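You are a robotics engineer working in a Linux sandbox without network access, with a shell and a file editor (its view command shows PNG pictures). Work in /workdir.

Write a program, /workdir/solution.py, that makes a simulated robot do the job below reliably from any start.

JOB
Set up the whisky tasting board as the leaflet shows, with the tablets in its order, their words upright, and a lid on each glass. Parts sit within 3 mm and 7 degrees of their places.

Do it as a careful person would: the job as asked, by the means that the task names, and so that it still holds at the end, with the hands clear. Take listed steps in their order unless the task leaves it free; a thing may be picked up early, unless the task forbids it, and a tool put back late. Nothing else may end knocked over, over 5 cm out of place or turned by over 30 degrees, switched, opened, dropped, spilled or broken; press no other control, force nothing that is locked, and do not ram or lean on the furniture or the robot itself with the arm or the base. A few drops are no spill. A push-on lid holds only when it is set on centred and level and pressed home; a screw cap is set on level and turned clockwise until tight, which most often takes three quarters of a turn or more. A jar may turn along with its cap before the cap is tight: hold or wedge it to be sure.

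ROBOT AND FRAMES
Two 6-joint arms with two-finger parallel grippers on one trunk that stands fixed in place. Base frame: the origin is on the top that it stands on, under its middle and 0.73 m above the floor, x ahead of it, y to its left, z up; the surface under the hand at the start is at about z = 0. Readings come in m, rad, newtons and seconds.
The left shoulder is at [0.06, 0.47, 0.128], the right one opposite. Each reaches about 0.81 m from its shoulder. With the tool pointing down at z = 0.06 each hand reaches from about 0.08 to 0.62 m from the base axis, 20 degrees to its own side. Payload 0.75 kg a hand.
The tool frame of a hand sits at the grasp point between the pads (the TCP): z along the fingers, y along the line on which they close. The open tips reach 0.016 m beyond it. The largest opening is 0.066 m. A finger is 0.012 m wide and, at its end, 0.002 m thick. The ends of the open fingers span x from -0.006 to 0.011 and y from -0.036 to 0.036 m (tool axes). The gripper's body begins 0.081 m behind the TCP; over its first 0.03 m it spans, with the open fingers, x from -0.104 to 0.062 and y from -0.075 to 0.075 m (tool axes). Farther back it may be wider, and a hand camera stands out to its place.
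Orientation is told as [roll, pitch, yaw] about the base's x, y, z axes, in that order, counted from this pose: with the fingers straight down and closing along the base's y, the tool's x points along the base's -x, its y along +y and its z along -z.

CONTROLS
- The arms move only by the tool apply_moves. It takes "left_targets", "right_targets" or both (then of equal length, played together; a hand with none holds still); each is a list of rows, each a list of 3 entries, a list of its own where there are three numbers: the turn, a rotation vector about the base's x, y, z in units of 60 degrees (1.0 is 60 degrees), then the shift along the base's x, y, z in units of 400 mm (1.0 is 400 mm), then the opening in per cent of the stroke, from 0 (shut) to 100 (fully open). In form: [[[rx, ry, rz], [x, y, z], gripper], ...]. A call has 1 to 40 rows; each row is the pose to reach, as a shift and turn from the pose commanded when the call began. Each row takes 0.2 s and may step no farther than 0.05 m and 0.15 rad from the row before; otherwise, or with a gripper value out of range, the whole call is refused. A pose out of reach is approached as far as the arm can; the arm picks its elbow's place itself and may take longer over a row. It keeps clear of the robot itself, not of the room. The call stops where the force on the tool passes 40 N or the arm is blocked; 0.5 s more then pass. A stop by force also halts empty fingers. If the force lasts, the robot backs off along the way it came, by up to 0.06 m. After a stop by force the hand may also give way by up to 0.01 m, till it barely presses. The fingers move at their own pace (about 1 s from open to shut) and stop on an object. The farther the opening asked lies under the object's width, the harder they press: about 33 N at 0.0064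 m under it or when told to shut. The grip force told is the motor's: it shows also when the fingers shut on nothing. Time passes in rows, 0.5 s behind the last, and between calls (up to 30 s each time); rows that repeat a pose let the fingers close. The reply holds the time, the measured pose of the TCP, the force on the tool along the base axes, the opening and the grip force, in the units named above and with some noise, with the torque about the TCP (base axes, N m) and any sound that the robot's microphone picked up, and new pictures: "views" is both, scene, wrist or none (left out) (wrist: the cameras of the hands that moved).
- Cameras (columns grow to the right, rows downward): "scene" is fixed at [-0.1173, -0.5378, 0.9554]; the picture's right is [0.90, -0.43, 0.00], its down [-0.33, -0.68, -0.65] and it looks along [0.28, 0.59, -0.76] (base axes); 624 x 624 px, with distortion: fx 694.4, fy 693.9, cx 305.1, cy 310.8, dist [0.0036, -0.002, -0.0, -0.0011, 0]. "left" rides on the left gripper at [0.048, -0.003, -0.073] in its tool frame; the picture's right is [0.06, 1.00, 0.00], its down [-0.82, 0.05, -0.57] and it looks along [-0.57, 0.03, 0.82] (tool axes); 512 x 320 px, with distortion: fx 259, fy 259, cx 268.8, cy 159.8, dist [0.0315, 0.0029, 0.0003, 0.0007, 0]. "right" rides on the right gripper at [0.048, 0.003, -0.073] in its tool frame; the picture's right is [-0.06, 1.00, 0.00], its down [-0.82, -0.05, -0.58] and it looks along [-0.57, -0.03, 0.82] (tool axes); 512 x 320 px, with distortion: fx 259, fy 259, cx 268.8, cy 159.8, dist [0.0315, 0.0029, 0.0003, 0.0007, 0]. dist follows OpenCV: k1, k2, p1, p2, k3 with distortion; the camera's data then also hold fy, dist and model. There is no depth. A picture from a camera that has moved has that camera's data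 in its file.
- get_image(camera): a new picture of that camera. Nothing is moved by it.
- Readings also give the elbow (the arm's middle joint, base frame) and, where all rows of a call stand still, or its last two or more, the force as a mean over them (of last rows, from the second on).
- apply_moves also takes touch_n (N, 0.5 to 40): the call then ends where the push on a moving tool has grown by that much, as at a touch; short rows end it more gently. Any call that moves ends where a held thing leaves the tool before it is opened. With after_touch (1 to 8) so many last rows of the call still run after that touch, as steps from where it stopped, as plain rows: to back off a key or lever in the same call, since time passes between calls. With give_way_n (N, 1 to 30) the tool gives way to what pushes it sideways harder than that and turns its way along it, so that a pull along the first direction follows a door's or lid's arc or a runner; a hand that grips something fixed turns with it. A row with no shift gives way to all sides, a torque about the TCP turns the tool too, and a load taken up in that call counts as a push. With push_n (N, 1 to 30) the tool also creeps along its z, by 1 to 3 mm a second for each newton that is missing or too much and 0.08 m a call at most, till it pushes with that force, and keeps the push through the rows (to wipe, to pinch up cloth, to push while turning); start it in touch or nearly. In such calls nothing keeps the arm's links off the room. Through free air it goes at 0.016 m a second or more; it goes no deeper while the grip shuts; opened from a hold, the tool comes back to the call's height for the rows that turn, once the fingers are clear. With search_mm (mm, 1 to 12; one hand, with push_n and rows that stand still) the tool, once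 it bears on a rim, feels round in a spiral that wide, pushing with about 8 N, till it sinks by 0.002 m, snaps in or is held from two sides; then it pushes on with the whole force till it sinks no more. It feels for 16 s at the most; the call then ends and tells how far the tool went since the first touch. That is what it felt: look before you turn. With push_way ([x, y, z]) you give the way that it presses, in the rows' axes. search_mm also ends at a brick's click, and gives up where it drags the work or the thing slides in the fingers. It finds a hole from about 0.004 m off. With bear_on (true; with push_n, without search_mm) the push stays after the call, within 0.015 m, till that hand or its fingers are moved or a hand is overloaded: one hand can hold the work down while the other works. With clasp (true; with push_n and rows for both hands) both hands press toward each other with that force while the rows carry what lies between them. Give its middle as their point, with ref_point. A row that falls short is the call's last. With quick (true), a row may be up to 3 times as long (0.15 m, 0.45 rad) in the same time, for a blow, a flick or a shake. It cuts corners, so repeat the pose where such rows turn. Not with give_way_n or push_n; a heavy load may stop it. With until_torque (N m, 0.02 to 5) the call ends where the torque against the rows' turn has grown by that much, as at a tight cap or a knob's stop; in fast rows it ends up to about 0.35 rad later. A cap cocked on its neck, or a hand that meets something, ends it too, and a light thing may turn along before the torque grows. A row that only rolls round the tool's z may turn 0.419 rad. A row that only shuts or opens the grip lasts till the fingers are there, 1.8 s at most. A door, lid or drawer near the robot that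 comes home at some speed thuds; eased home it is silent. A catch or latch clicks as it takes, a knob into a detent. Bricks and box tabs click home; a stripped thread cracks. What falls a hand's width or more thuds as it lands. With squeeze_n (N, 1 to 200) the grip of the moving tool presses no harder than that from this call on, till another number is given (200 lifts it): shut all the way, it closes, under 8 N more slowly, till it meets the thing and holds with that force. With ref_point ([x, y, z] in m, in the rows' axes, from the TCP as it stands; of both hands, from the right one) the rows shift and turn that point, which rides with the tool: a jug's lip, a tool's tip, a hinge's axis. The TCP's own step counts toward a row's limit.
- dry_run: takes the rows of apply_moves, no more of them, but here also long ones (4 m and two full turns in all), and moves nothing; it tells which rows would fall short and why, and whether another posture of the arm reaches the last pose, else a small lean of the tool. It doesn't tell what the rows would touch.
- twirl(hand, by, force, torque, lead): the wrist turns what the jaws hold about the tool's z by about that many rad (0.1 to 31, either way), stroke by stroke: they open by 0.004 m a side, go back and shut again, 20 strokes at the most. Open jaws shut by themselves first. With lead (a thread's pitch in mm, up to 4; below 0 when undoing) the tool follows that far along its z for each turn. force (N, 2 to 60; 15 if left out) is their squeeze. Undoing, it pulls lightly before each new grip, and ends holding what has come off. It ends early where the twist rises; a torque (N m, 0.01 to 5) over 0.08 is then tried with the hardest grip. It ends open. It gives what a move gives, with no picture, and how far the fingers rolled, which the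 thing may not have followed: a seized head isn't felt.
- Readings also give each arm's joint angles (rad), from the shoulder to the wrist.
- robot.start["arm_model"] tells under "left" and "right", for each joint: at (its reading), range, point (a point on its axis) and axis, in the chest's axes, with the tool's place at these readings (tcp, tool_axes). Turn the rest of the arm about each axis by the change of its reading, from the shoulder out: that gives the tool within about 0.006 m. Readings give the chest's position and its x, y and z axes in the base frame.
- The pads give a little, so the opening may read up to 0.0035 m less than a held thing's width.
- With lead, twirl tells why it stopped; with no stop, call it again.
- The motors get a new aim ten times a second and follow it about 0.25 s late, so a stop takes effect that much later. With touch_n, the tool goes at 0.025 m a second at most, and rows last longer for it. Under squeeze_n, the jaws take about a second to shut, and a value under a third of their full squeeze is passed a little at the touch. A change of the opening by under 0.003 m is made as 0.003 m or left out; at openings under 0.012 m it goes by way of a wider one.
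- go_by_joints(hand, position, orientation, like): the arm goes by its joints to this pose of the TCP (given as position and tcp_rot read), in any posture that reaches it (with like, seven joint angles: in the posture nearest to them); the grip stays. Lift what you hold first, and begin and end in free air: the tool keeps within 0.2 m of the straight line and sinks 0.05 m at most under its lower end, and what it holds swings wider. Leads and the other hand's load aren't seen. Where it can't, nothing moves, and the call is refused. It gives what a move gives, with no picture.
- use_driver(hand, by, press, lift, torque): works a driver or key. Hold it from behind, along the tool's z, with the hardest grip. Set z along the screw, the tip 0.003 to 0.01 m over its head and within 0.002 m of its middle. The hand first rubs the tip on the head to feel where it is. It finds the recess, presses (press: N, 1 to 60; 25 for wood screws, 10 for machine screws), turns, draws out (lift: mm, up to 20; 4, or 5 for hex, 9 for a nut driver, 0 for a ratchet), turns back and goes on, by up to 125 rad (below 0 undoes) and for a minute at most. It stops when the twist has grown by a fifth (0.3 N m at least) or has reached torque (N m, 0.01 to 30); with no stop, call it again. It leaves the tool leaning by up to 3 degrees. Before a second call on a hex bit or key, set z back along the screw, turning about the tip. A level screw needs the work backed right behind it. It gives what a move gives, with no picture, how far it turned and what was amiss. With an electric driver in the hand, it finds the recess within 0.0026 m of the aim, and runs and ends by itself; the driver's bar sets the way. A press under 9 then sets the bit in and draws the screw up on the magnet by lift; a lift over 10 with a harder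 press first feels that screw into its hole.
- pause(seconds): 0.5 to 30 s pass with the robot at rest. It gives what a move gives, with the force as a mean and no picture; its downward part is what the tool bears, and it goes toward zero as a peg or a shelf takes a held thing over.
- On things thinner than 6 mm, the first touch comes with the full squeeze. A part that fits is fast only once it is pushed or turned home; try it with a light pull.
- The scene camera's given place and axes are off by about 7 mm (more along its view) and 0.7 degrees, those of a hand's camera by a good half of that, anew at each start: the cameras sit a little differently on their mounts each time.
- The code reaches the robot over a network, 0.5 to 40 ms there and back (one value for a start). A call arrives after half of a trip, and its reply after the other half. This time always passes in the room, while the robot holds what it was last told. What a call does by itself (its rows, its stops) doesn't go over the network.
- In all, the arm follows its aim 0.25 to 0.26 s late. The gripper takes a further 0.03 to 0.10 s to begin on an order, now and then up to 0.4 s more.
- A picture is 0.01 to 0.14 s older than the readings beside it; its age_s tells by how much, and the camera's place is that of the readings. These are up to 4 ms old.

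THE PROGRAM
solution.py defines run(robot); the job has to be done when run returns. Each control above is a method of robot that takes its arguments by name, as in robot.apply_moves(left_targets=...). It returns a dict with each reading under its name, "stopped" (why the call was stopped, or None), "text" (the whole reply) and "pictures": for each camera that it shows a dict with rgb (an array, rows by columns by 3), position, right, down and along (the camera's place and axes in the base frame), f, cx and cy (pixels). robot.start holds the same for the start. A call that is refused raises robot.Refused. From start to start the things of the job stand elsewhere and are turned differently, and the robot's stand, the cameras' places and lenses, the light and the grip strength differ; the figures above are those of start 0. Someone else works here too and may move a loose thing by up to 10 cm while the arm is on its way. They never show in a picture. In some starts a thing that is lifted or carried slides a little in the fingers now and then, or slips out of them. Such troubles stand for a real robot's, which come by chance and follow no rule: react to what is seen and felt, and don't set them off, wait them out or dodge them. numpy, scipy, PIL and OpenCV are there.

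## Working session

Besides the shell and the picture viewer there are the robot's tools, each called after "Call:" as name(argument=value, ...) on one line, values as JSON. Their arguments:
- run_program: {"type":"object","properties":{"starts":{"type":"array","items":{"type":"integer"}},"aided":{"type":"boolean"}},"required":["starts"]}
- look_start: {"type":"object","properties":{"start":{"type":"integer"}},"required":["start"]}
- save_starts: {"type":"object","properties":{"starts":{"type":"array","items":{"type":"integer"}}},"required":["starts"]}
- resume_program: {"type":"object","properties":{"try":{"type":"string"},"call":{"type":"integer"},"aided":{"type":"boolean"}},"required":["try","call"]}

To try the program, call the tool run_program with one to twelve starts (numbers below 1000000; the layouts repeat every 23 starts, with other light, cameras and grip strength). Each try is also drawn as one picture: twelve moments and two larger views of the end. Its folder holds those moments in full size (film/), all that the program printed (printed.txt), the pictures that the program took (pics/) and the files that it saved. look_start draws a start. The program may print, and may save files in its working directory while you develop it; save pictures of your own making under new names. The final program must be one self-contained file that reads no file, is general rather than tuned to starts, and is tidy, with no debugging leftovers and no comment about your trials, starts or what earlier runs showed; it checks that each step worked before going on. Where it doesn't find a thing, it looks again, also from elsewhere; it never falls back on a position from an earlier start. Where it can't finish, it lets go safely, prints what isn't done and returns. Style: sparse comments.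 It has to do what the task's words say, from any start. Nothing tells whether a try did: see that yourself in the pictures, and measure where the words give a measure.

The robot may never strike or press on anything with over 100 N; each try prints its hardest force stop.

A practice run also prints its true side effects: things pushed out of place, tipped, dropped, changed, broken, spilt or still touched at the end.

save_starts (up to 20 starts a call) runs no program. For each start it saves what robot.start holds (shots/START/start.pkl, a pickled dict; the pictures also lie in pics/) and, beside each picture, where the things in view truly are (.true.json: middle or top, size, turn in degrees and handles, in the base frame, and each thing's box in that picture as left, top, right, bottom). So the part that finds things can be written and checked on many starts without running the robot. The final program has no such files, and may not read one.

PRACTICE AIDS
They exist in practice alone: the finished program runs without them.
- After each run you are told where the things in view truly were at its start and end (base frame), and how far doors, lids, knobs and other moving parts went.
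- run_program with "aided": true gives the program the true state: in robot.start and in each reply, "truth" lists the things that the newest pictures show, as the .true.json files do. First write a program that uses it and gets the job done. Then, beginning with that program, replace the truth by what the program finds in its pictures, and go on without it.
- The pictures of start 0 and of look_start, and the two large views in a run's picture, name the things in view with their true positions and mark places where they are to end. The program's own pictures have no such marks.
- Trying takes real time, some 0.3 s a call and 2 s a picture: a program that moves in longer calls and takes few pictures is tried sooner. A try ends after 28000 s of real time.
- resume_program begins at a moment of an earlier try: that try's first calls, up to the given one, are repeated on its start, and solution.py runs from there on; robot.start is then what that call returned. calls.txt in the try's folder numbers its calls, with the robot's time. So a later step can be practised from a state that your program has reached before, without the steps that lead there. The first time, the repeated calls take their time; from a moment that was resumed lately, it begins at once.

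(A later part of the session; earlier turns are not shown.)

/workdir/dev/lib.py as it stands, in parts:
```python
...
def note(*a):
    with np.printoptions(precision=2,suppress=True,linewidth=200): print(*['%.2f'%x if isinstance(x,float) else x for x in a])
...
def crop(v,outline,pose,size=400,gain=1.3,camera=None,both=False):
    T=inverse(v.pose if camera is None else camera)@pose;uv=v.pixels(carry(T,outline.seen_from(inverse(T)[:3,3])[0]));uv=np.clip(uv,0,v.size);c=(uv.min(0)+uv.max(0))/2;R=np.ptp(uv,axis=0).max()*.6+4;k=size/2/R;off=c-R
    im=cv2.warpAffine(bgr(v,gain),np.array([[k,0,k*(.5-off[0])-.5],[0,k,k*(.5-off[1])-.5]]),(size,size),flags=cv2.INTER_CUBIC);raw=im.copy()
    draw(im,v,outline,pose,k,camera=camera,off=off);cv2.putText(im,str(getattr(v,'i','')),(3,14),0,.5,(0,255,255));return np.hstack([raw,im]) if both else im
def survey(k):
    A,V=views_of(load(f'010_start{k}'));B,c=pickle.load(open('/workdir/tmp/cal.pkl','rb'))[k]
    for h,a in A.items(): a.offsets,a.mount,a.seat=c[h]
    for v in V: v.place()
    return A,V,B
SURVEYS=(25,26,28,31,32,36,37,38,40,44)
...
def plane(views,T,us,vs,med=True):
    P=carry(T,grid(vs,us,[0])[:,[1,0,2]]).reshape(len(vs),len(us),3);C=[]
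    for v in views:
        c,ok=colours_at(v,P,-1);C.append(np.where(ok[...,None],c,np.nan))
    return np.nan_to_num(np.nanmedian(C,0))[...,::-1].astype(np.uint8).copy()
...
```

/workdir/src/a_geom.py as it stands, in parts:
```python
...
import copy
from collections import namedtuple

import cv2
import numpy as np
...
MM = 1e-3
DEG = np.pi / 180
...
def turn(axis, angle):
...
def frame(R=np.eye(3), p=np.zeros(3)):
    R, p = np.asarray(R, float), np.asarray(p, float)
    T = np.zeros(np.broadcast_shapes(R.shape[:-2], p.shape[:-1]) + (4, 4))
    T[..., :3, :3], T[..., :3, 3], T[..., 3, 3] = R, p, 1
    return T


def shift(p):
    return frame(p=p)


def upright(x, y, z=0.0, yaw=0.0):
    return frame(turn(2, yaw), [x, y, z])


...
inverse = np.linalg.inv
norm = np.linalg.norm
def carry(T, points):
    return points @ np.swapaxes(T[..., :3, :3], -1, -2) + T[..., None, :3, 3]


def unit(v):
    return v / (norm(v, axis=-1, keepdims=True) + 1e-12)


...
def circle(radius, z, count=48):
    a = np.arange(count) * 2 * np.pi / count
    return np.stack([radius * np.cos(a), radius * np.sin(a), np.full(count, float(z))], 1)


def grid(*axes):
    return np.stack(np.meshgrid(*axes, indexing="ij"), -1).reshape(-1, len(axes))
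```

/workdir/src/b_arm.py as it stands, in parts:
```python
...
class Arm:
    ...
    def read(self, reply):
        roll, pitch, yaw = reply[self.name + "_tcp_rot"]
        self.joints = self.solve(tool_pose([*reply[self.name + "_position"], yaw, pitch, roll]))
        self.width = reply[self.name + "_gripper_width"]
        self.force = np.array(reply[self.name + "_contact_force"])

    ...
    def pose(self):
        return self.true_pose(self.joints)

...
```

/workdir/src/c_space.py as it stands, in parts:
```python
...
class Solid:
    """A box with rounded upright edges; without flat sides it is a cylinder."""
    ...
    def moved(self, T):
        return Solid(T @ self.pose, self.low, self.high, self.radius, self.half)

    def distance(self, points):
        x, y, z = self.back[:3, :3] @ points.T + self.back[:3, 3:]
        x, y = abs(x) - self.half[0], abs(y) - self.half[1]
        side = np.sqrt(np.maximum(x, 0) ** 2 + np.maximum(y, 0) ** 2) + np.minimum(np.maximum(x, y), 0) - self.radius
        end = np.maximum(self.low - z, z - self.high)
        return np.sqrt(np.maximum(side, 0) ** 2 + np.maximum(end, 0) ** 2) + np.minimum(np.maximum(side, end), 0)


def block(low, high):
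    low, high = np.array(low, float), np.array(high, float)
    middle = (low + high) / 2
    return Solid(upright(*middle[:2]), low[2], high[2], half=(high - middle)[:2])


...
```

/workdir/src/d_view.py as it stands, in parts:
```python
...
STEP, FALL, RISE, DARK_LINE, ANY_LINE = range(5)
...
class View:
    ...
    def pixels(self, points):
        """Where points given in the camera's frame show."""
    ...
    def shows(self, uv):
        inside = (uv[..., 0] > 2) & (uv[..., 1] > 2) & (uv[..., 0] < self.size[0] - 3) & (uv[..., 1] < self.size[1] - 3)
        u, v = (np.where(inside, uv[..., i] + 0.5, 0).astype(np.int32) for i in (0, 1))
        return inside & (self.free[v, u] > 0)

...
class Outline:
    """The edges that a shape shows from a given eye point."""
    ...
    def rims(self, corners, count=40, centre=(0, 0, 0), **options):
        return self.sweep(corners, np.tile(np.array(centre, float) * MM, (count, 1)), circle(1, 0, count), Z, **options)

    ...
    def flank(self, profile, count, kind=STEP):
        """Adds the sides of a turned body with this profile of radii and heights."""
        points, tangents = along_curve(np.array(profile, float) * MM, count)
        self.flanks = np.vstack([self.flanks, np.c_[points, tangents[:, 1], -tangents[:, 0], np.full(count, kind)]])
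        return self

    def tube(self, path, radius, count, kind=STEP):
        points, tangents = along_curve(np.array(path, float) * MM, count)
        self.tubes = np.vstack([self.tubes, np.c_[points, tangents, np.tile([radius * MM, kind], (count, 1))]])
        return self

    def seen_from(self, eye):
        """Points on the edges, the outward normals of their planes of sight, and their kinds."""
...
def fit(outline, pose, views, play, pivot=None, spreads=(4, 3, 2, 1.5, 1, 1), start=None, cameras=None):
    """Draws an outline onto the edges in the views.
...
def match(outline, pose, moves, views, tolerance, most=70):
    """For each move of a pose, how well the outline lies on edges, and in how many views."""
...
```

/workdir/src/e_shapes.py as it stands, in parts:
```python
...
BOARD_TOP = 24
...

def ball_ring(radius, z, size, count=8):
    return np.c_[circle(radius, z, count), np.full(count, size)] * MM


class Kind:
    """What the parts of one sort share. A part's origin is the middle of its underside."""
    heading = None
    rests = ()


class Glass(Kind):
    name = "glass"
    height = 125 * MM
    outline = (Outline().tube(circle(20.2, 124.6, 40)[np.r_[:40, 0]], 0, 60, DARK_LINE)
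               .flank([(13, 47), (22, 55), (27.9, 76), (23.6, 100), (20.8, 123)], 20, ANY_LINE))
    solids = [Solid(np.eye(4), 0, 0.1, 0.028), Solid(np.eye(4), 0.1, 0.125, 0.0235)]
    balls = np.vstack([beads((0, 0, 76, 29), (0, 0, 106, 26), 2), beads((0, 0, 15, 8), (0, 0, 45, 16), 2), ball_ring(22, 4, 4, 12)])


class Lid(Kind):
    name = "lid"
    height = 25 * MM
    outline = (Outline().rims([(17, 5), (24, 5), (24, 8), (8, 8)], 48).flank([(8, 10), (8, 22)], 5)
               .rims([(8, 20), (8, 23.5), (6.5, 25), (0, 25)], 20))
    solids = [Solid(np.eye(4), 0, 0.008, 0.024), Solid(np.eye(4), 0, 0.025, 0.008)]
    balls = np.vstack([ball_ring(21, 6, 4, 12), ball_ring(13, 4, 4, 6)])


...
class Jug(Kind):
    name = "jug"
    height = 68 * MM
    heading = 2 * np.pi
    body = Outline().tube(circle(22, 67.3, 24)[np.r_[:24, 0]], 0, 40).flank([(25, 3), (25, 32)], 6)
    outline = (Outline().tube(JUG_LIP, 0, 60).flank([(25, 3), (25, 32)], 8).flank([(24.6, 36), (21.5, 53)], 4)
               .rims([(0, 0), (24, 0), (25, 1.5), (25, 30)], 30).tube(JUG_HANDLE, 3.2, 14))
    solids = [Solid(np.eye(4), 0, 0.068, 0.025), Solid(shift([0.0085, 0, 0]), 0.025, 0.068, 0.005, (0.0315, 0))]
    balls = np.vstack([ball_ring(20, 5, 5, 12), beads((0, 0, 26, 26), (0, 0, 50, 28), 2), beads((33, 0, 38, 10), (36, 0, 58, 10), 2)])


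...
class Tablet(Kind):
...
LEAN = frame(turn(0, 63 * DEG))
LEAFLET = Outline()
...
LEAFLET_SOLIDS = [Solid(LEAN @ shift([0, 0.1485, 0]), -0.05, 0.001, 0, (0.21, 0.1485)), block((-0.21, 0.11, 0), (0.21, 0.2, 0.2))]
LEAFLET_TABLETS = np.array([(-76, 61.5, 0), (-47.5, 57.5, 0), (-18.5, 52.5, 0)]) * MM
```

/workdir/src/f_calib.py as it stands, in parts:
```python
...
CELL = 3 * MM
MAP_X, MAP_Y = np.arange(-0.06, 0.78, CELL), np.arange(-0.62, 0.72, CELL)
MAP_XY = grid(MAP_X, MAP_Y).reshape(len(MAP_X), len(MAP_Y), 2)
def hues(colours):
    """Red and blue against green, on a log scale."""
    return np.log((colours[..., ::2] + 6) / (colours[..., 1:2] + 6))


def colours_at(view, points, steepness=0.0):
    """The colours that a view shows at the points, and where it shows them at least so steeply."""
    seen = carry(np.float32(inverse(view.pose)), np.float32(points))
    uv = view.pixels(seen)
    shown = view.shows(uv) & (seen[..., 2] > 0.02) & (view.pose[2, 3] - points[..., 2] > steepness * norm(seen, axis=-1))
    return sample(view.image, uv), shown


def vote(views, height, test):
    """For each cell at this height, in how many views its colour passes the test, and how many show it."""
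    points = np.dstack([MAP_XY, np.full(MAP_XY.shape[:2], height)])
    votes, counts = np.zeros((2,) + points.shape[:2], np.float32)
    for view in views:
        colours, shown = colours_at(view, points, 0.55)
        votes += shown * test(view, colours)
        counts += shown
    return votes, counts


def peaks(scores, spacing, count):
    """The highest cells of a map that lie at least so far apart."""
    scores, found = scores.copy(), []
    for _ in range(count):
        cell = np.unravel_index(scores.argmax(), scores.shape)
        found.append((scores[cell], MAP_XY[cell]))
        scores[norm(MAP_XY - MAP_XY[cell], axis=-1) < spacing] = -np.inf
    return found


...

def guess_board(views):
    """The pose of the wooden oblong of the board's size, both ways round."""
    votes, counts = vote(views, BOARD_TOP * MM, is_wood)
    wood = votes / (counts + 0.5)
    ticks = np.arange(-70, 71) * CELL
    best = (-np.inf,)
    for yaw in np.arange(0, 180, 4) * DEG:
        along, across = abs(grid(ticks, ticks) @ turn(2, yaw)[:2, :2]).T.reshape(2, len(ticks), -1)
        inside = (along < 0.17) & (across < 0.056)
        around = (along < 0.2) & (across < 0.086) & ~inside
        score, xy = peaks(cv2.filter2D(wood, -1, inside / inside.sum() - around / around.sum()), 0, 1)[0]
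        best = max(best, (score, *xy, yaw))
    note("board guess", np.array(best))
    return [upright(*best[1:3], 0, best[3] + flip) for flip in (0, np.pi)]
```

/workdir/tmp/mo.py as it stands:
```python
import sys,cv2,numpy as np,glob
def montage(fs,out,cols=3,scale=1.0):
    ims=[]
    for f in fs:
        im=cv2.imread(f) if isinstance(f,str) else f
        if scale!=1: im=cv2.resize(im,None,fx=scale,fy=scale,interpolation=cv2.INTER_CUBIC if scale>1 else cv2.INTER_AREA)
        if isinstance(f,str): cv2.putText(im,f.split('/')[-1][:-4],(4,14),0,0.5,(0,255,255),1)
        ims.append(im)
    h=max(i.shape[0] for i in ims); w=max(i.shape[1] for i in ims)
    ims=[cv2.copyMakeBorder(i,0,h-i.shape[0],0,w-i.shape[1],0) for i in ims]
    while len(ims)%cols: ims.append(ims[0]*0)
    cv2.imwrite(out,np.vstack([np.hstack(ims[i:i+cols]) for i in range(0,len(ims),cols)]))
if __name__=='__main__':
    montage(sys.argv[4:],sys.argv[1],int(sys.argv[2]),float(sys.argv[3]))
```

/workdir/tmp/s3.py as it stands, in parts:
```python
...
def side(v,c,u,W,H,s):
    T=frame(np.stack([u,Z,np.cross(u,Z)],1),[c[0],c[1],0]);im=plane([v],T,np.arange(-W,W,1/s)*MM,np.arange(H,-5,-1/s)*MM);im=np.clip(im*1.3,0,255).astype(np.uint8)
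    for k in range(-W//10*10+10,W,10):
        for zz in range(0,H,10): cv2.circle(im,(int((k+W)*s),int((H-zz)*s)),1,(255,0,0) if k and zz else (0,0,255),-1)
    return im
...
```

View /workdir/tmp/a.png

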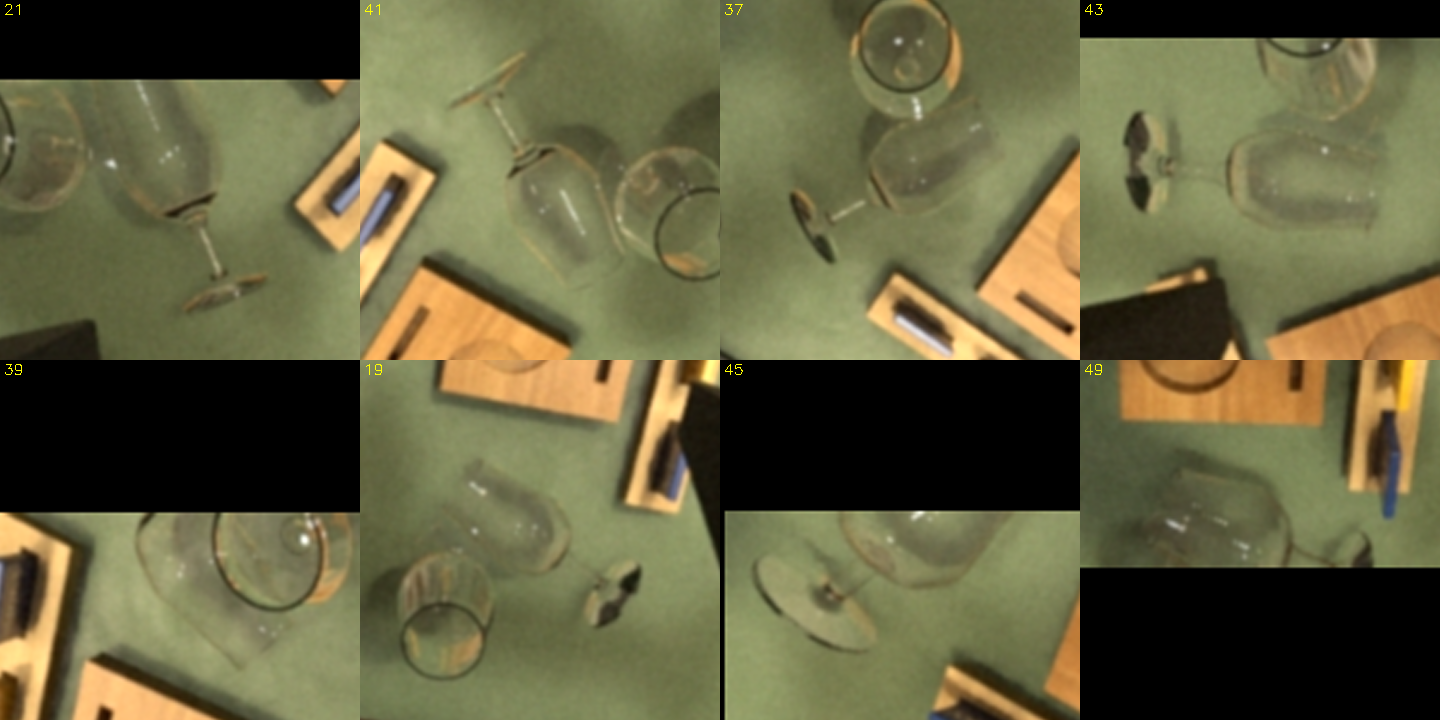

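```bash
cd /workdir && python3 - <<'E'
import re
s=open('src/f_calib.py').read()
old=s[s.index('def guess_board'):]
new='''def place_oblong(shares, half, margin, yaws):
    """Where a map is high within an oblong and low in a margin round it: the score and the yaw for each cell."""
    reach = int(norm(np.add(half, margin)) / CELL) + 1
    ticks = np.arange(-reach, reach + 1) * CELL
    scores = []
    for yaw in yaws:
        along, across = abs(grid(ticks, ticks) @ turn(2, yaw)[:2, :2]).T.reshape(2, len(ticks), -1)
        inside = (along < half[0]) & (across < half[1])
        around = (along < half[0] + margin) & (across < half[1] + margin) & ~inside
        scores.append(cv2.filter2D(shares, -1, inside / inside.sum() - around / around.sum()))
    return np.max(scores, 0), yaws[np.argmax(scores, 0)]


def guess_board(views):
    """The pose of the wooden oblong of the board's size, both ways round."""
    scores, yaws = place_oblong(vote(views, BOARD_TOP * MM, is_wood)[0], (0.17, 0.056), 0.03, np.arange(0, 180, 4) * DEG)
    cell = peaks(scores, 0, 1)[0]
    note("board guess", scores[cell], MAP_XY[cell], yaws[cell])
    return [upright(*MAP_XY[cell], 0, yaws[cell] + flip) for flip in (0, np.pi)]
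'''
s=s.replace(old,new)
s=s.replace('''    """For each cell at this height, in how many views its colour passes the test, and how many show it."""''','''    """For each cell at this height, the share of the views in which its colour passes the test, and their number."""''')
s=s.replace("    return votes, counts\n","    return votes / (counts + 0.5), counts\n")
s=s.replace('''        cell = np.unravel_index(scores.argmax(), scores.shape)
        found.append((scores[cell], MAP_XY[cell]))
        scores[norm(MAP_XY - MAP_XY[cell], axis=-1) < spacing] = -np.inf
''','''        found.append(np.unravel_index(scores.argmax(), scores.shape))
        scores[norm(MAP_XY - MAP_XY[found[-1]], axis=-1) < spacing] = -np.inf
''')
open('src/f_calib.py','w').write(s)
E
cat > tmp/t4.py <<'E'
exec(open('dev/lib.py').read())
def learn_table(views):
    P=grid(np.arange(.1,.5,.01),np.arange(-.2,.5,.01),[0])[None]
    for a in {v.arm for v in views}:
        a.table_hue=np.median(hues(np.vstack([c[ok] for c,ok in(colours_at(v,P,.55) for v in views if v.arm is a)])),0)
def is_table(v,c): return norm(hues(c)-v.arm.table_hue,axis=-1)<.13
def is_paper(v,c):
    r,b=np.moveaxis(hues(c)-v.arm.table_hue,-1,0)
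    return (b>.08)&(r<.25)&(c[...,1]>110)
ims=[];im2=[]
for k in SURVEYS:
    A,V,B=survey(k);learn_table(V)
    g,n=vote(V,0,is_table);p,_=vote(V,0,is_paper)
    ims.append((np.dstack([p,g,n/20])[::-1,::-1].clip(0,1)*255).astype(np.uint8))
    ticks=np.arange(-85,86)*CELL;S=[];yaws=np.arange(-120,-59,2)*DEG
    for yaw in yaws:
        al,ac=(grid(ticks,ticks)@turn(2,yaw)[:2,:2]).T.reshape(2,len(ticks),-1)
        ins=(abs(al)<.21)&(ac>0)&(ac<.025);out=(abs(al)<.24)&(ac>-.015)&(ac<.025)&~ins
        S.append(cv2.filter2D(p-g,-1,ins/ins.sum()-out/out.sum()))
    sc=np.max(S,0);yw=yaws[np.argmax(S,0)];o=[]
    for c in peaks(sc,.38,3):
        T=upright(*MAP_XY[c],0,yw[c]);f=fit(LEAFLET,T,V,(.2,.2,3,8,8,1),spreads=(6,4,3,2,1.5,1));o+=['| %.2f'%sc[c],MAP_XY[c]/MM,'%.0f %.2f %d'%(yw[c]/DEG,f.support,f.count)]
        if MAP_XY[c][1]>0 and sc[c]>.8:
            im=plane(V,f.pose@LEAN,np.arange(-.13,.05,.0005),np.arange(.12,0,-.0005))
            for q in LEAFLET_TABLETS: cv2.circle(im,(int((q[0]+.13)/.0005),int((.12-q[1])/.0005)),1,(255,0,255),-1)
            im2.append(im)
    print(k,*o,MAP_X[((g>.5).sum(1)>10)].max(),MAP_Y[((g>.5).sum(0)>30)].max())
montage(ims[:8],'tmp/b.png',4);montage(im2,'tmp/a.png',5)
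E
python3 tmp/t4.py
```

```text
25 | 1.67 [510. 157.] -90 0.97 1188 | 1.12 [ 531. -368.] -90 0.93 285 | 0.28 [774. 670.] -106 0.32 643 0.7350000000000008 0.5710000000000012
26 | 1.55 [483. 142.] -92 0.97 1410 | 1.25 [ 483. -365.] -90 0.90 321 | 0.28 [684. 658.] -86 0.48 679 0.6930000000000007 0.5710000000000012
28 | 1.45 [537. 205.] -92 0.99 1349 | 1.28 [ 534. -320.] -90 0.93 653 | 0.36 [744. 718.] -90 0.33 576 0.7440000000000007 0.6190000000000012
31 | 1.47 [498. 250.] -92 0.97 1440 | 1.35 [ 531. -320.] -92 0.83 434 | 0.23 [ -39. -611.] -92 0.30 31 0.7440000000000007 0.6220000000000011
32 | 1.62 [534. 211.] -90 0.98 1110 | 1.10 [ 537. -305.] -90 0.73 315 | 0.29 [738. 718.] -90 0.46 423 0.7380000000000007 0.625000000000001
36 | 1.54 [468. 178.] -94 0.93 1489 | 1.29 [ 480. -374.] -92 0.86 339 | 0.27 [777. 697.] -120 0.44 685 0.6900000000000006 0.5680000000000011
37 | 1.52 [405. 166.] -88 0.97 1221 | 1.22 [ 435. -362.] -90 0.77 375 | 0.25 [630. 712.] -90 0.44 252 0.6300000000000006 0.5740000000000011
38 | 1.47 [465. 232.] -86 0.96 1432 | 1.38 [ 483. -323.] -90 0.91 314 | 0.27 [186. -44.] -74 0.19 1141 0.6840000000000006 0.6220000000000011
40 | 1.54 [474. 166.] -90 0.98 1309 | 1.35 [ 483. -365.] -90 0.94 284 | 0.30 [84. 61.] -80 0.14 987 0.6750000000000007 0.577000000000001
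44 | 1.61 [507. 205.] -86 0.98 1278 | 1.03 [ 534. -299.] -90 0.88 294 | 0.37 [726. 715.] -90 0.48 677 0.7320000000000007 0.6280000000000011
```

View /workdir/tmp/a.png

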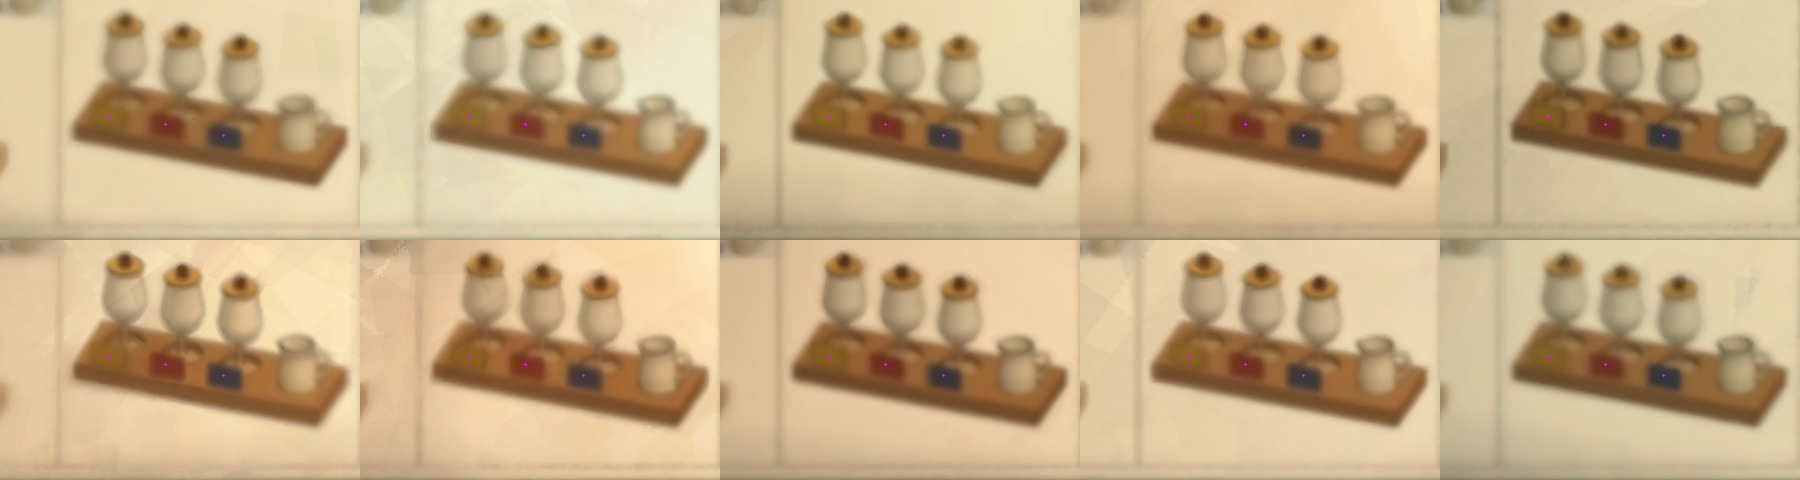

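View /workdir/tmp/b.png

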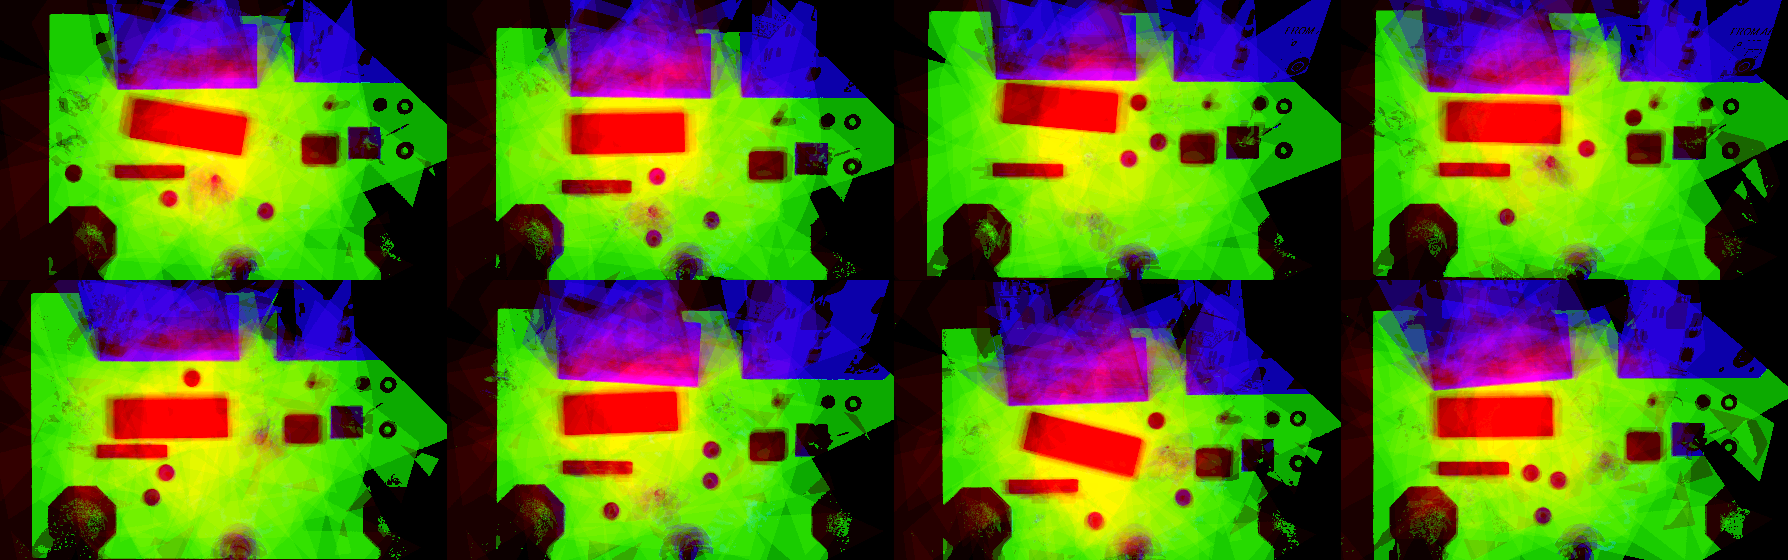

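```bash
cd /workdir && cat > src/g_scene.py <<'E'


# ---------------------------------------------------------------- finding things

TINTS = {"yellow": (0.1, -1), "red": (1, 0.05), "blue": (-0.2, 1)}
NEUTRAL_HUE = np.array([0.08, -0.25])
RESTING_PLAY = (0.2, 0.2, 6, 4, 4, 1.5)
RACK_FLOOR = 5 * MM


def learn_table(views):
    """Takes the commonest hue that each camera sees before the robot for the table's."""
    points = grid(np.arange(0.1, 0.5, 0.01), np.arange(-0.2, 0.5, 0.01), [0])[None]
    for arm in {view.arm for view in views}:
        seen = [colours_at(view, points, 0.55) for view in views if view.arm is arm]
        arm.table_hue = np.median(hues(np.vstack([colours[shown] for colours, shown in seen])), 0)


def is_table(view, colours):
    return norm(hues(colours) - view.arm.table_hue, axis=-1) < 0.13


def is_paper(view, colours):
    red, blue = np.moveaxis(hues(colours) - view.arm.table_hue, -1, 0)
    return (blue > 0.08) & (red < 0.25) & (colours[..., 1] > 110)


def has_tint(colours, tint):
    cast = hues(colours) - NEUTRAL_HUE
    return (cast @ unit(np.array(TINTS[tint])) > np.maximum(0.22, 0.92 * norm(cast, axis=-1))) & (colours.max(-1) > 45)


def steep_views(views, point, count=8):
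    """The views that show a point best: from above and from near."""
    merits = []
    for view in views:
        seen = carry(inverse(view.pose), point[None])
        steepness = (view.pose[2, 3] - point[2]) / norm(seen)
        merits.append((seen[0, 2] > 0.02 and steepness > 0.55 and view.shows(view.pixels(seen))[0]) * steepness ** 2 / norm(seen))
    return [views[i] for i in np.argsort(merits)[::-1][:count] if merits[i] > 0]


def scan(outline, poses, views, area, tolerance=2):
    """For each cell of an area, how well the outline matches there in the best of the poses, and which that is."""
    scores, picks = np.zeros(area.shape), np.zeros(area.shape, int)
    height = carry(poses[0], outline.seen_from(inverse(poses[0])[:3, 2])[0])[:, 2].mean()
    for i, j in grid(range(0, area.shape[0], 14), range(0, area.shape[1], 14)):
        tile = np.s_[i:i + 14, j:j + 14]
        cells = MAP_XY[tile][area[tile]]
        if len(cells):
            middle = cells.mean(0)
            moves = shift(np.c_[cells - middle, np.zeros(len(cells))])
            near = steep_views(views, np.r_[middle, height])
            results = [match(outline, upright(*middle) @ pose, moves, near, tolerance) for pose in poses]
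            results = np.array([total / (sight + 0.15 * len(near) + 0.3) for total, sight in results])
            scores[tile][area[tile]], picks[tile][area[tile]] = results.max(0), results.argmax(0)
    return scores, picks


def headings(count, span=2 * np.pi):
    return [upright(0, 0, 0, yaw) for yaw in np.arange(count) * span / count]


def settle_fit(outline, pose, views, play=RESTING_PLAY):
    """Fits a thing that rests on something level."""
    middle = carry(pose, outline.seen_from(inverse(pose)[:3, 2])[0]).mean(0)
    return fit(outline, pose, steep_views(views, middle), play, shift(middle), (3, 2, 1.5, 1, 1))


def find_upright(kind, views, area, count):
    """Poses of round things that stand on the table."""
    scores, _ = scan(kind.body, [np.eye(4)], views, area)
    poses = []
    for cell in peaks(scores, 0.04, count):
        pose = upright(*MAP_XY[cell])
        if kind.heading:
            near, nudges = steep_views(views, pose[:3, 3] + Z * kind.height), shift(grid(*[[-CELL, 0, CELL]] * 2, [0]))
            pose = max((pose @ T for T in headings(36)), key=lambda T: match(kind.outline, T, nudges, near, 2)[0].max())
        found = settle_fit(kind.outline, pose, views)
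        note("found?", kind.name, MAP_XY[cell] / MM, scores[cell], found.support)
        if scores[cell] > 0.41 and found.support > 0.5:
            poses.append(found.pose)
    return poses


def find_lying(kind, views, area, count):
    """Poses of things that lie on their side."""
    rests = [T @ kind.lying for T in headings(36)]
    scores, picks = scan(kind.side_outline, rests, views, area)
    fits = []
    for cell in peaks(scores, 0.03, count + 3):
        fits.append(settle_fit(kind.side_outline, upright(*MAP_XY[cell]) @ rests[picks[cell]], views))
        note("lying?", kind.name, MAP_XY[cell] / MM, picks[cell], scores[cell], fits[-1].support)
    return [found.pose for found in sorted(fits, key=lambda found: -found.support)[:count] if found.support > 0.5]


def find_racked(tint, views, area):
    """The pose of the tablet of this tint, found by its top edge."""
    shares, _ = vote(views, RACK_FLOOR + Tablet.height, lambda view, colours: has_tint(colours, tint))
    scores, yaws = place_oblong(shares, (0.022, 0.004), 0.012, np.arange(0, 180, 6) * DEG)
    for cell in peaks(scores * area, 0.03, 2):
        found = settle_fit(Tablet.standing, upright(*MAP_XY[cell], RACK_FLOOR, yaws[cell]), views)
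        note("tablet?", tint, MAP_XY[cell] / MM, scores[cell], found.support)
        if scores[cell] > 0.15 and found.support > 0.65:
            return [found.pose]
    return []


def find_leaflets(views, table):
    """Poses of the leaning sheets, found by their lower edges."""
    paper = vote(views, 0.0, is_paper)[0] - table
    ticks, yaws, scores = np.arange(-85, 86) * CELL, np.arange(-130, -49, 2) * DEG, []
    for yaw in yaws:
        along, back = (grid(ticks, ticks) @ turn(2, yaw)[:2, :2]).T.reshape(2, len(ticks), -1)
        inside = (abs(along) < 0.21) & (back > 0) & (back < 0.025)
        around = (abs(along) < 0.24) & (back > -0.015) & (back < 0.025) & ~inside
        scores.append(cv2.filter2D(paper, -1, inside / inside.sum() - around / around.sum()))
    scores, yaws = np.max(scores, 0), yaws[np.argmax(scores, 0)]
    guesses = [upright(*MAP_XY[cell], 0, yaws[cell]) for cell in peaks(scores, 0.38, 3) if scores[cell] > 0.65]
    return [fit(LEAFLET, T, views, (0.2, 0.2, 3, 8, 8, 1), spreads=(6, 4, 3, 2, 1.5, 1)).pose for T in guesses]


def read_order(leaflet, views):
    """The tints of the tablets in the leaflet's picture of the finished board, or None."""
    points = carry(leaflet @ LEAN, LEAFLET_TABLETS[:, None] + grid(*[np.arange(-2, 3) * MM] * 2, [0]))
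    seen = [colours for colours, shown in (colours_at(view, points, -1) for view in views) if shown.all()]
    if not seen:
        return None
    casts = hues(np.median(seen, (0, 2))) - NEUTRAL_HUE
    agreement = {order: min(unit(cast) @ unit(np.array(TINTS[tint])) * min(norm(cast) / 0.25, 1) for cast, tint in zip(casts, order))
                 for order in permutations(TINTS)}
    order = max(agreement, key=agreement.get)
    note("order", order, agreement[order], casts.ravel())
    return order if agreement[order] > 0.6 else None


def find_obstacles(views, area):
    """Boxes round whatever hides the table in an area, as high as no view shows the table through them."""
    _, labels = cv2.connectedComponents(cv2.morphologyEx(np.uint8(area), cv2.MORPH_OPEN, np.ones((3, 3))))
    solids = []
    for label in range(1, labels.max() + 1):
        cells = MAP_XY[labels == label]
        heights = np.arange(0.02, 0.25, 0.01)
        points = np.array([np.c_[cells, np.full(len(cells), z)] for z in heights])
        clear = sum(shown & is_table(view, colours) for view in views for colours, shown in [colours_at(view, points)])
        height = heights[min(np.r_[np.flatnonzero((clear > 0).mean(1) > 0.98), len(heights) - 1])]
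        middle, size, angle = cv2.minAreaRect(np.float32(cells))
        solids.append(Solid(upright(*middle, 0, angle * DEG), 0, height, CELL, np.array(size) / 2))
        note("obstacle", np.array(middle) / MM, np.array(size) / MM, height)
    return solids


# ---------------------------------------------------------------- what is where

TRUNK = [Solid(np.eye(4), 0, 0.9, 0.035), Solid(np.eye(4), 0, 0.07, 0.052)]
UNKNOWN = [block((-1, -1, 0), (1, 1, 0.14)), block((0.51, -1, 0), (1, 1, 0.27))]


class Thing:
    def __init__(self, kind, pose, tint=None):
        self.kind, self.pose, self.tint = kind, pose, tint
        self.name = "%s %s" % (tint, kind.name) if tint else kind.name

    def solids(self):
        return [solid.moved(self.pose) for solid in self.kind.solids]


class Scene:
    """The table with its walls, what stands on it for good, and the things of the job."""

    def __init__(self):
        self.back, self.left = 0.63, 0.57
        self.fixed, self.things, self.board = UNKNOWN, [], None

    def solids(self, without=()):
        solids = TRUNK + self.fixed + [block((-1, -1, -0.2), (1, 1, 0))]
        for inset, low, high in ((0.03, 0, 2), (0, 0.27, 0.35)):
            solids += [block((self.back + inset, -1, low), (2, 1, high)), block((-1, self.left + inset, low), (1, 2, high))]
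        if self.board is not None:
            solids.append(Solid(self.board, 0, BOARD_TOP * MM, 0, (0.17, 0.056)))
        return solids + [solid for thing in self.things if thing not in without for solid in thing.solids()]

    def free(self, margin, solids):
        """The cells of the table that lie so far from the solids' feet."""
        points = np.dstack([MAP_XY, np.full(MAP_XY.shape[:2], 0.01)]).reshape(-1, 3)
        area = (points[:, 0] < self.back - margin) & (points[:, 1] < self.left - margin)
        for solid in solids:
            area &= solid.distance(points) > margin
        return area.reshape(MAP_XY.shape[:2])
E
python3 - <<'E'
s=open('/workdir/src/a_geom.py').read()
s=s.replace("from collections import namedtuple\n","from collections import namedtuple\nfrom itertools import permutations\n")
open('/workdir/src/a_geom.py','w').write(s)
s=open('/workdir/src/e_shapes.py').read()
s=s.replace('''    outline = (Outline().tube(circle(20.2, 124.6, 40)[np.r_[:40, 0]], 0, 60, DARK_LINE)
               .flank([(13, 47), (22, 55), (27.9, 76), (23.6, 100), (20.8, 123)], 20, ANY_LINE))
''','''    body = outline = Outline().tube(ring(20.2, 124.6), 0, 60, DARK_LINE).flank(BOWL, 20, ANY_LINE)
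    side_outline = Outline().flank(BOWL, 20).tube([(0, 0, 10), (0, 0, 36)], 2.2, 8).tube(ring(26, 1), 0, 30)
    lying = frame(turn(1, 88.5 * DEG), (-0.062, 0, 0.026))
''')
s=s.replace('''class Glass(Kind):''','''BOWL = [(13, 47), (22, 55), (27.9, 76), (23.6, 100), (20.8, 123)]


class Glass(Kind):''')
s=s.replace('''def ball_ring(''','''def ring(radius, z):
    return circle(radius, z, 40)[np.r_[:40, 0]]


def ball_ring(''')
s=s.replace("circle(22, 67.3, 24)[np.r_[:24, 0]]","ring(22, 67.3)")
s=s.replace('''    outline = (Outline().rims([(17, 5)''','''    body = outline = (Outline().rims([(17, 5)''').replace('''               .rims([(8, 20)''','''                      .rims([(8, 20)''')
s=s.replace("    rests = ()\n","")
open('/workdir/src/e_shapes.py','w').write(s)
E
cat > tmp/t5.py <<'E'
exec(open('dev/lib.py').read())
ims=[]
for k in map(int,sys.argv[1:]):
    A,V,B=survey(k);learn_table(V);print('---',k);t0=time.time()
    S=Scene();S.board=B;g,n=vote(V,0.,is_table);S.back=MAP_X[(g>.5).sum(1)>10].max();S.left=MAP_Y[(g>.5).sum(0)>30].max()
    Ls=find_leaflets(V,g);S.fixed=[s.moved(T) for T in Ls for s in LEAFLET_SOLIDS];[read_order(L,V) for L in Ls]
    base=[s for a in A.values() for s in a.base]
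    area=S.free(.008,S.solids()[:-6]+S.solids()[-1:]+base)&(n>1)
    for t in TINTS: S.things+=[Thing(Tablet,T,t) for T in find_racked(t,V,area)]
    _n=note;note=lambda*a:0
    for K,c in((Glass,3),(Lid,3),(Jug,1)): S.things+=[Thing(K,T) for T in find_upright(K,V,area,c)]
    note=_n;print([t.name for t in S.things],time.time()-t0)
    racks=[Solid(t.pose,-.005,.012,0,(.036,.016)) for t in S.things if t.kind is Tablet]
    known=TRUNK+S.fixed+racks+base+[Solid(B,0,.024,0,(.17,.056))]+[s for t in S.things for s in t.solids()]
    fr=S.free(.012,known);find_obstacles(V,fr&(n>1)&(g<.3)&(MAP_XY[...,0]<min(T[0,3] for T in Ls)))
    if k in(32,25):
        ar=S.free(.015,known)&(n>3)&(MAP_XY[...,1]>.3)&(MAP_XY[...,0]>.2);t0=time.time();P=find_lying(Glass,V,ar,1);print(time.time()-t0)
        for T in P: ims+=[crop(v,Glass.side_outline,T,300) for v in steep_views(V,carry(T,np.array([[0,0,.06]]))[0],6)]
montage(ims,'tmp/a.png',6)
E
python3 tmp/t5.py 25 32 37 40
```

```text
--- 25
order ('yellow', 'red', 'blue') 0.96 [ 0.23 -0.6   0.63 -0.09  0.    0.26]
order ('blue', 'red', 'yellow') -0.00 [-0.01  0.06 -0.    0.06  0.11 -0.03]
tablet? yellow [264. 268.] 0.5940626 0.76
tablet? red [264. 199.] 0.73485565 0.88
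tablet? blue [264. 340.] 0.6071602 0.95
['yellow tablet', 'red tablet', 'blue tablet', 'glass', 'glass', 'glass', 'lid', 'lid', 'lid', 'jug'] 11.795746803283691
obstacle [-30. 553.] [6. 6.] 0.02
obstacle [ 328.5 -242. ] [108.  81.] 0.12
obstacle [ 322.84 -491.79] [49.55 41.48] 0.03
obstacle [ 349.5 -374. ] [96. 93.] 0.11
obstacle [ 462. -266.] [18. 18.] 0.06
lying? glass [291. 526.] 2 0.25 0.24
lying? glass [228. 520.] 16 0.24 0.22
lying? glass [600. 343.] 3 0.23 0.32
lying? glass [600. 310.] 28 0.23 0.32
8.56022310256958
--- 32
order ('yellow', 'red', 'blue') 0.97 [ 0.25 -0.68  0.71 -0.01 -0.11  0.33]
order ('red', 'blue', 'yellow') -0.16 [-0.02  0.04 -0.01  0.04  0.01  0.04]
tablet? yellow [264. 322.] 0.61314267 0.86
tablet? red [264. 250.] 0.62602764 0.95
tablet? blue [264. 391.] 0.5491148 0.87
['yellow tablet', 'red tablet', 'blue tablet', 'glass', 'glass', 'lid', 'lid', 'lid', 'jug'] 11.552669286727905
obstacle [ -58.5 -419. ] [6. 3.] 0.24
obstacle [-58.5  40. ] [18.  3.] 0.24
obstacle [-55.5 433. ] [18.  9.] 0.24
obstacle [ 331.5 -188. ] [108.  87.] 0.12
obstacle [ 330. -443.] [48. 42.] 0.03
obstacle [ 352.5 -324.5] [99. 93.] 0.12
obstacle [ 464.82 -374.71] [27.65 34.93] 0.03
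obstacle [ 469.5 -216.5] [9. 9.] 0.05
lying? glass [333. 463.] 34 0.31 0.71
lying? glass [630. 439.] 21 0.24 0.38
lying? glass [306. 406.] 35 0.23 0.39
lying? glass [612. 343.] 33 0.23 0.39
11.586049318313599
--- 37
order ('yellow', 'red', 'blue') 0.93 [ 0.3  -0.64  0.73 -0.12  0.05  0.26]
order ('blue', 'red', 'yellow') 0.19 [ 0.01  0.06  0.04  0.06  0.23 -0.1 ]
tablet? yellow [162. 271.] 0.6469286 0.95
tablet? red [162. 199.] 0.7301678 0.91
tablet? blue [162. 340.] 0.60153705 0.95
['yellow tablet', 'red tablet', 'blue tablet', 'glass', 'glass', 'glass', 'lid', 'lid', 'lid', 'jug'] 10.352144479751587
obstacle [-51. 424.] [42. 18.] 0.24
obstacle [ 229.5 -242. ] [108.  87.] 0.07
obstacle [ 253.5 -371. ] [93. 96.] 0.11
obstacle [ 354.39 -477.06] [32.37 12.65] 0.02
obstacle [ 364.5 -417.5] [33. 33.] 0.05
obstacle [ 361.5 -272. ] [12. 15.] 0.05
--- 40
order ('yellow', 'red', 'blue') 0.95 [ 0.26 -0.62  0.72 -0.02 -0.01  0.34]
order ('red', 'blue', 'yellow') 0.01 [-0.    0.07 -0.    0.08  0.14 -0.  ]
tablet? yellow [204. 271.] 0.59681624 0.88
tablet? red [207. 202.] 0.64950997 0.90
tablet? blue [204. 340.] 0.5637807 0.82
['yellow tablet', 'red tablet', 'blue tablet', 'glass', 'glass', 'glass', 'lid', 'lid', 'lid', 'jug'] 10.814725637435913
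obstacle [-55.5  46. ] [12.  9.] 0.02
obstacle [-55.5 425.5] [9. 9.] 0.24
obstacle [-58.5 448. ] [6. 3.] 0.24
obstacle [-58.5 487. ] [24.  3.] 0.24
obstacle [ 276. -236.] [102.  84.] 0.08
obstacle [ 300. -371.] [96. 96.] 0.11
obstacle [ 414. -416.] [36. 30.] 0.05
obstacle [ 409.5 -263. ] [18. 15.] 0.06
```

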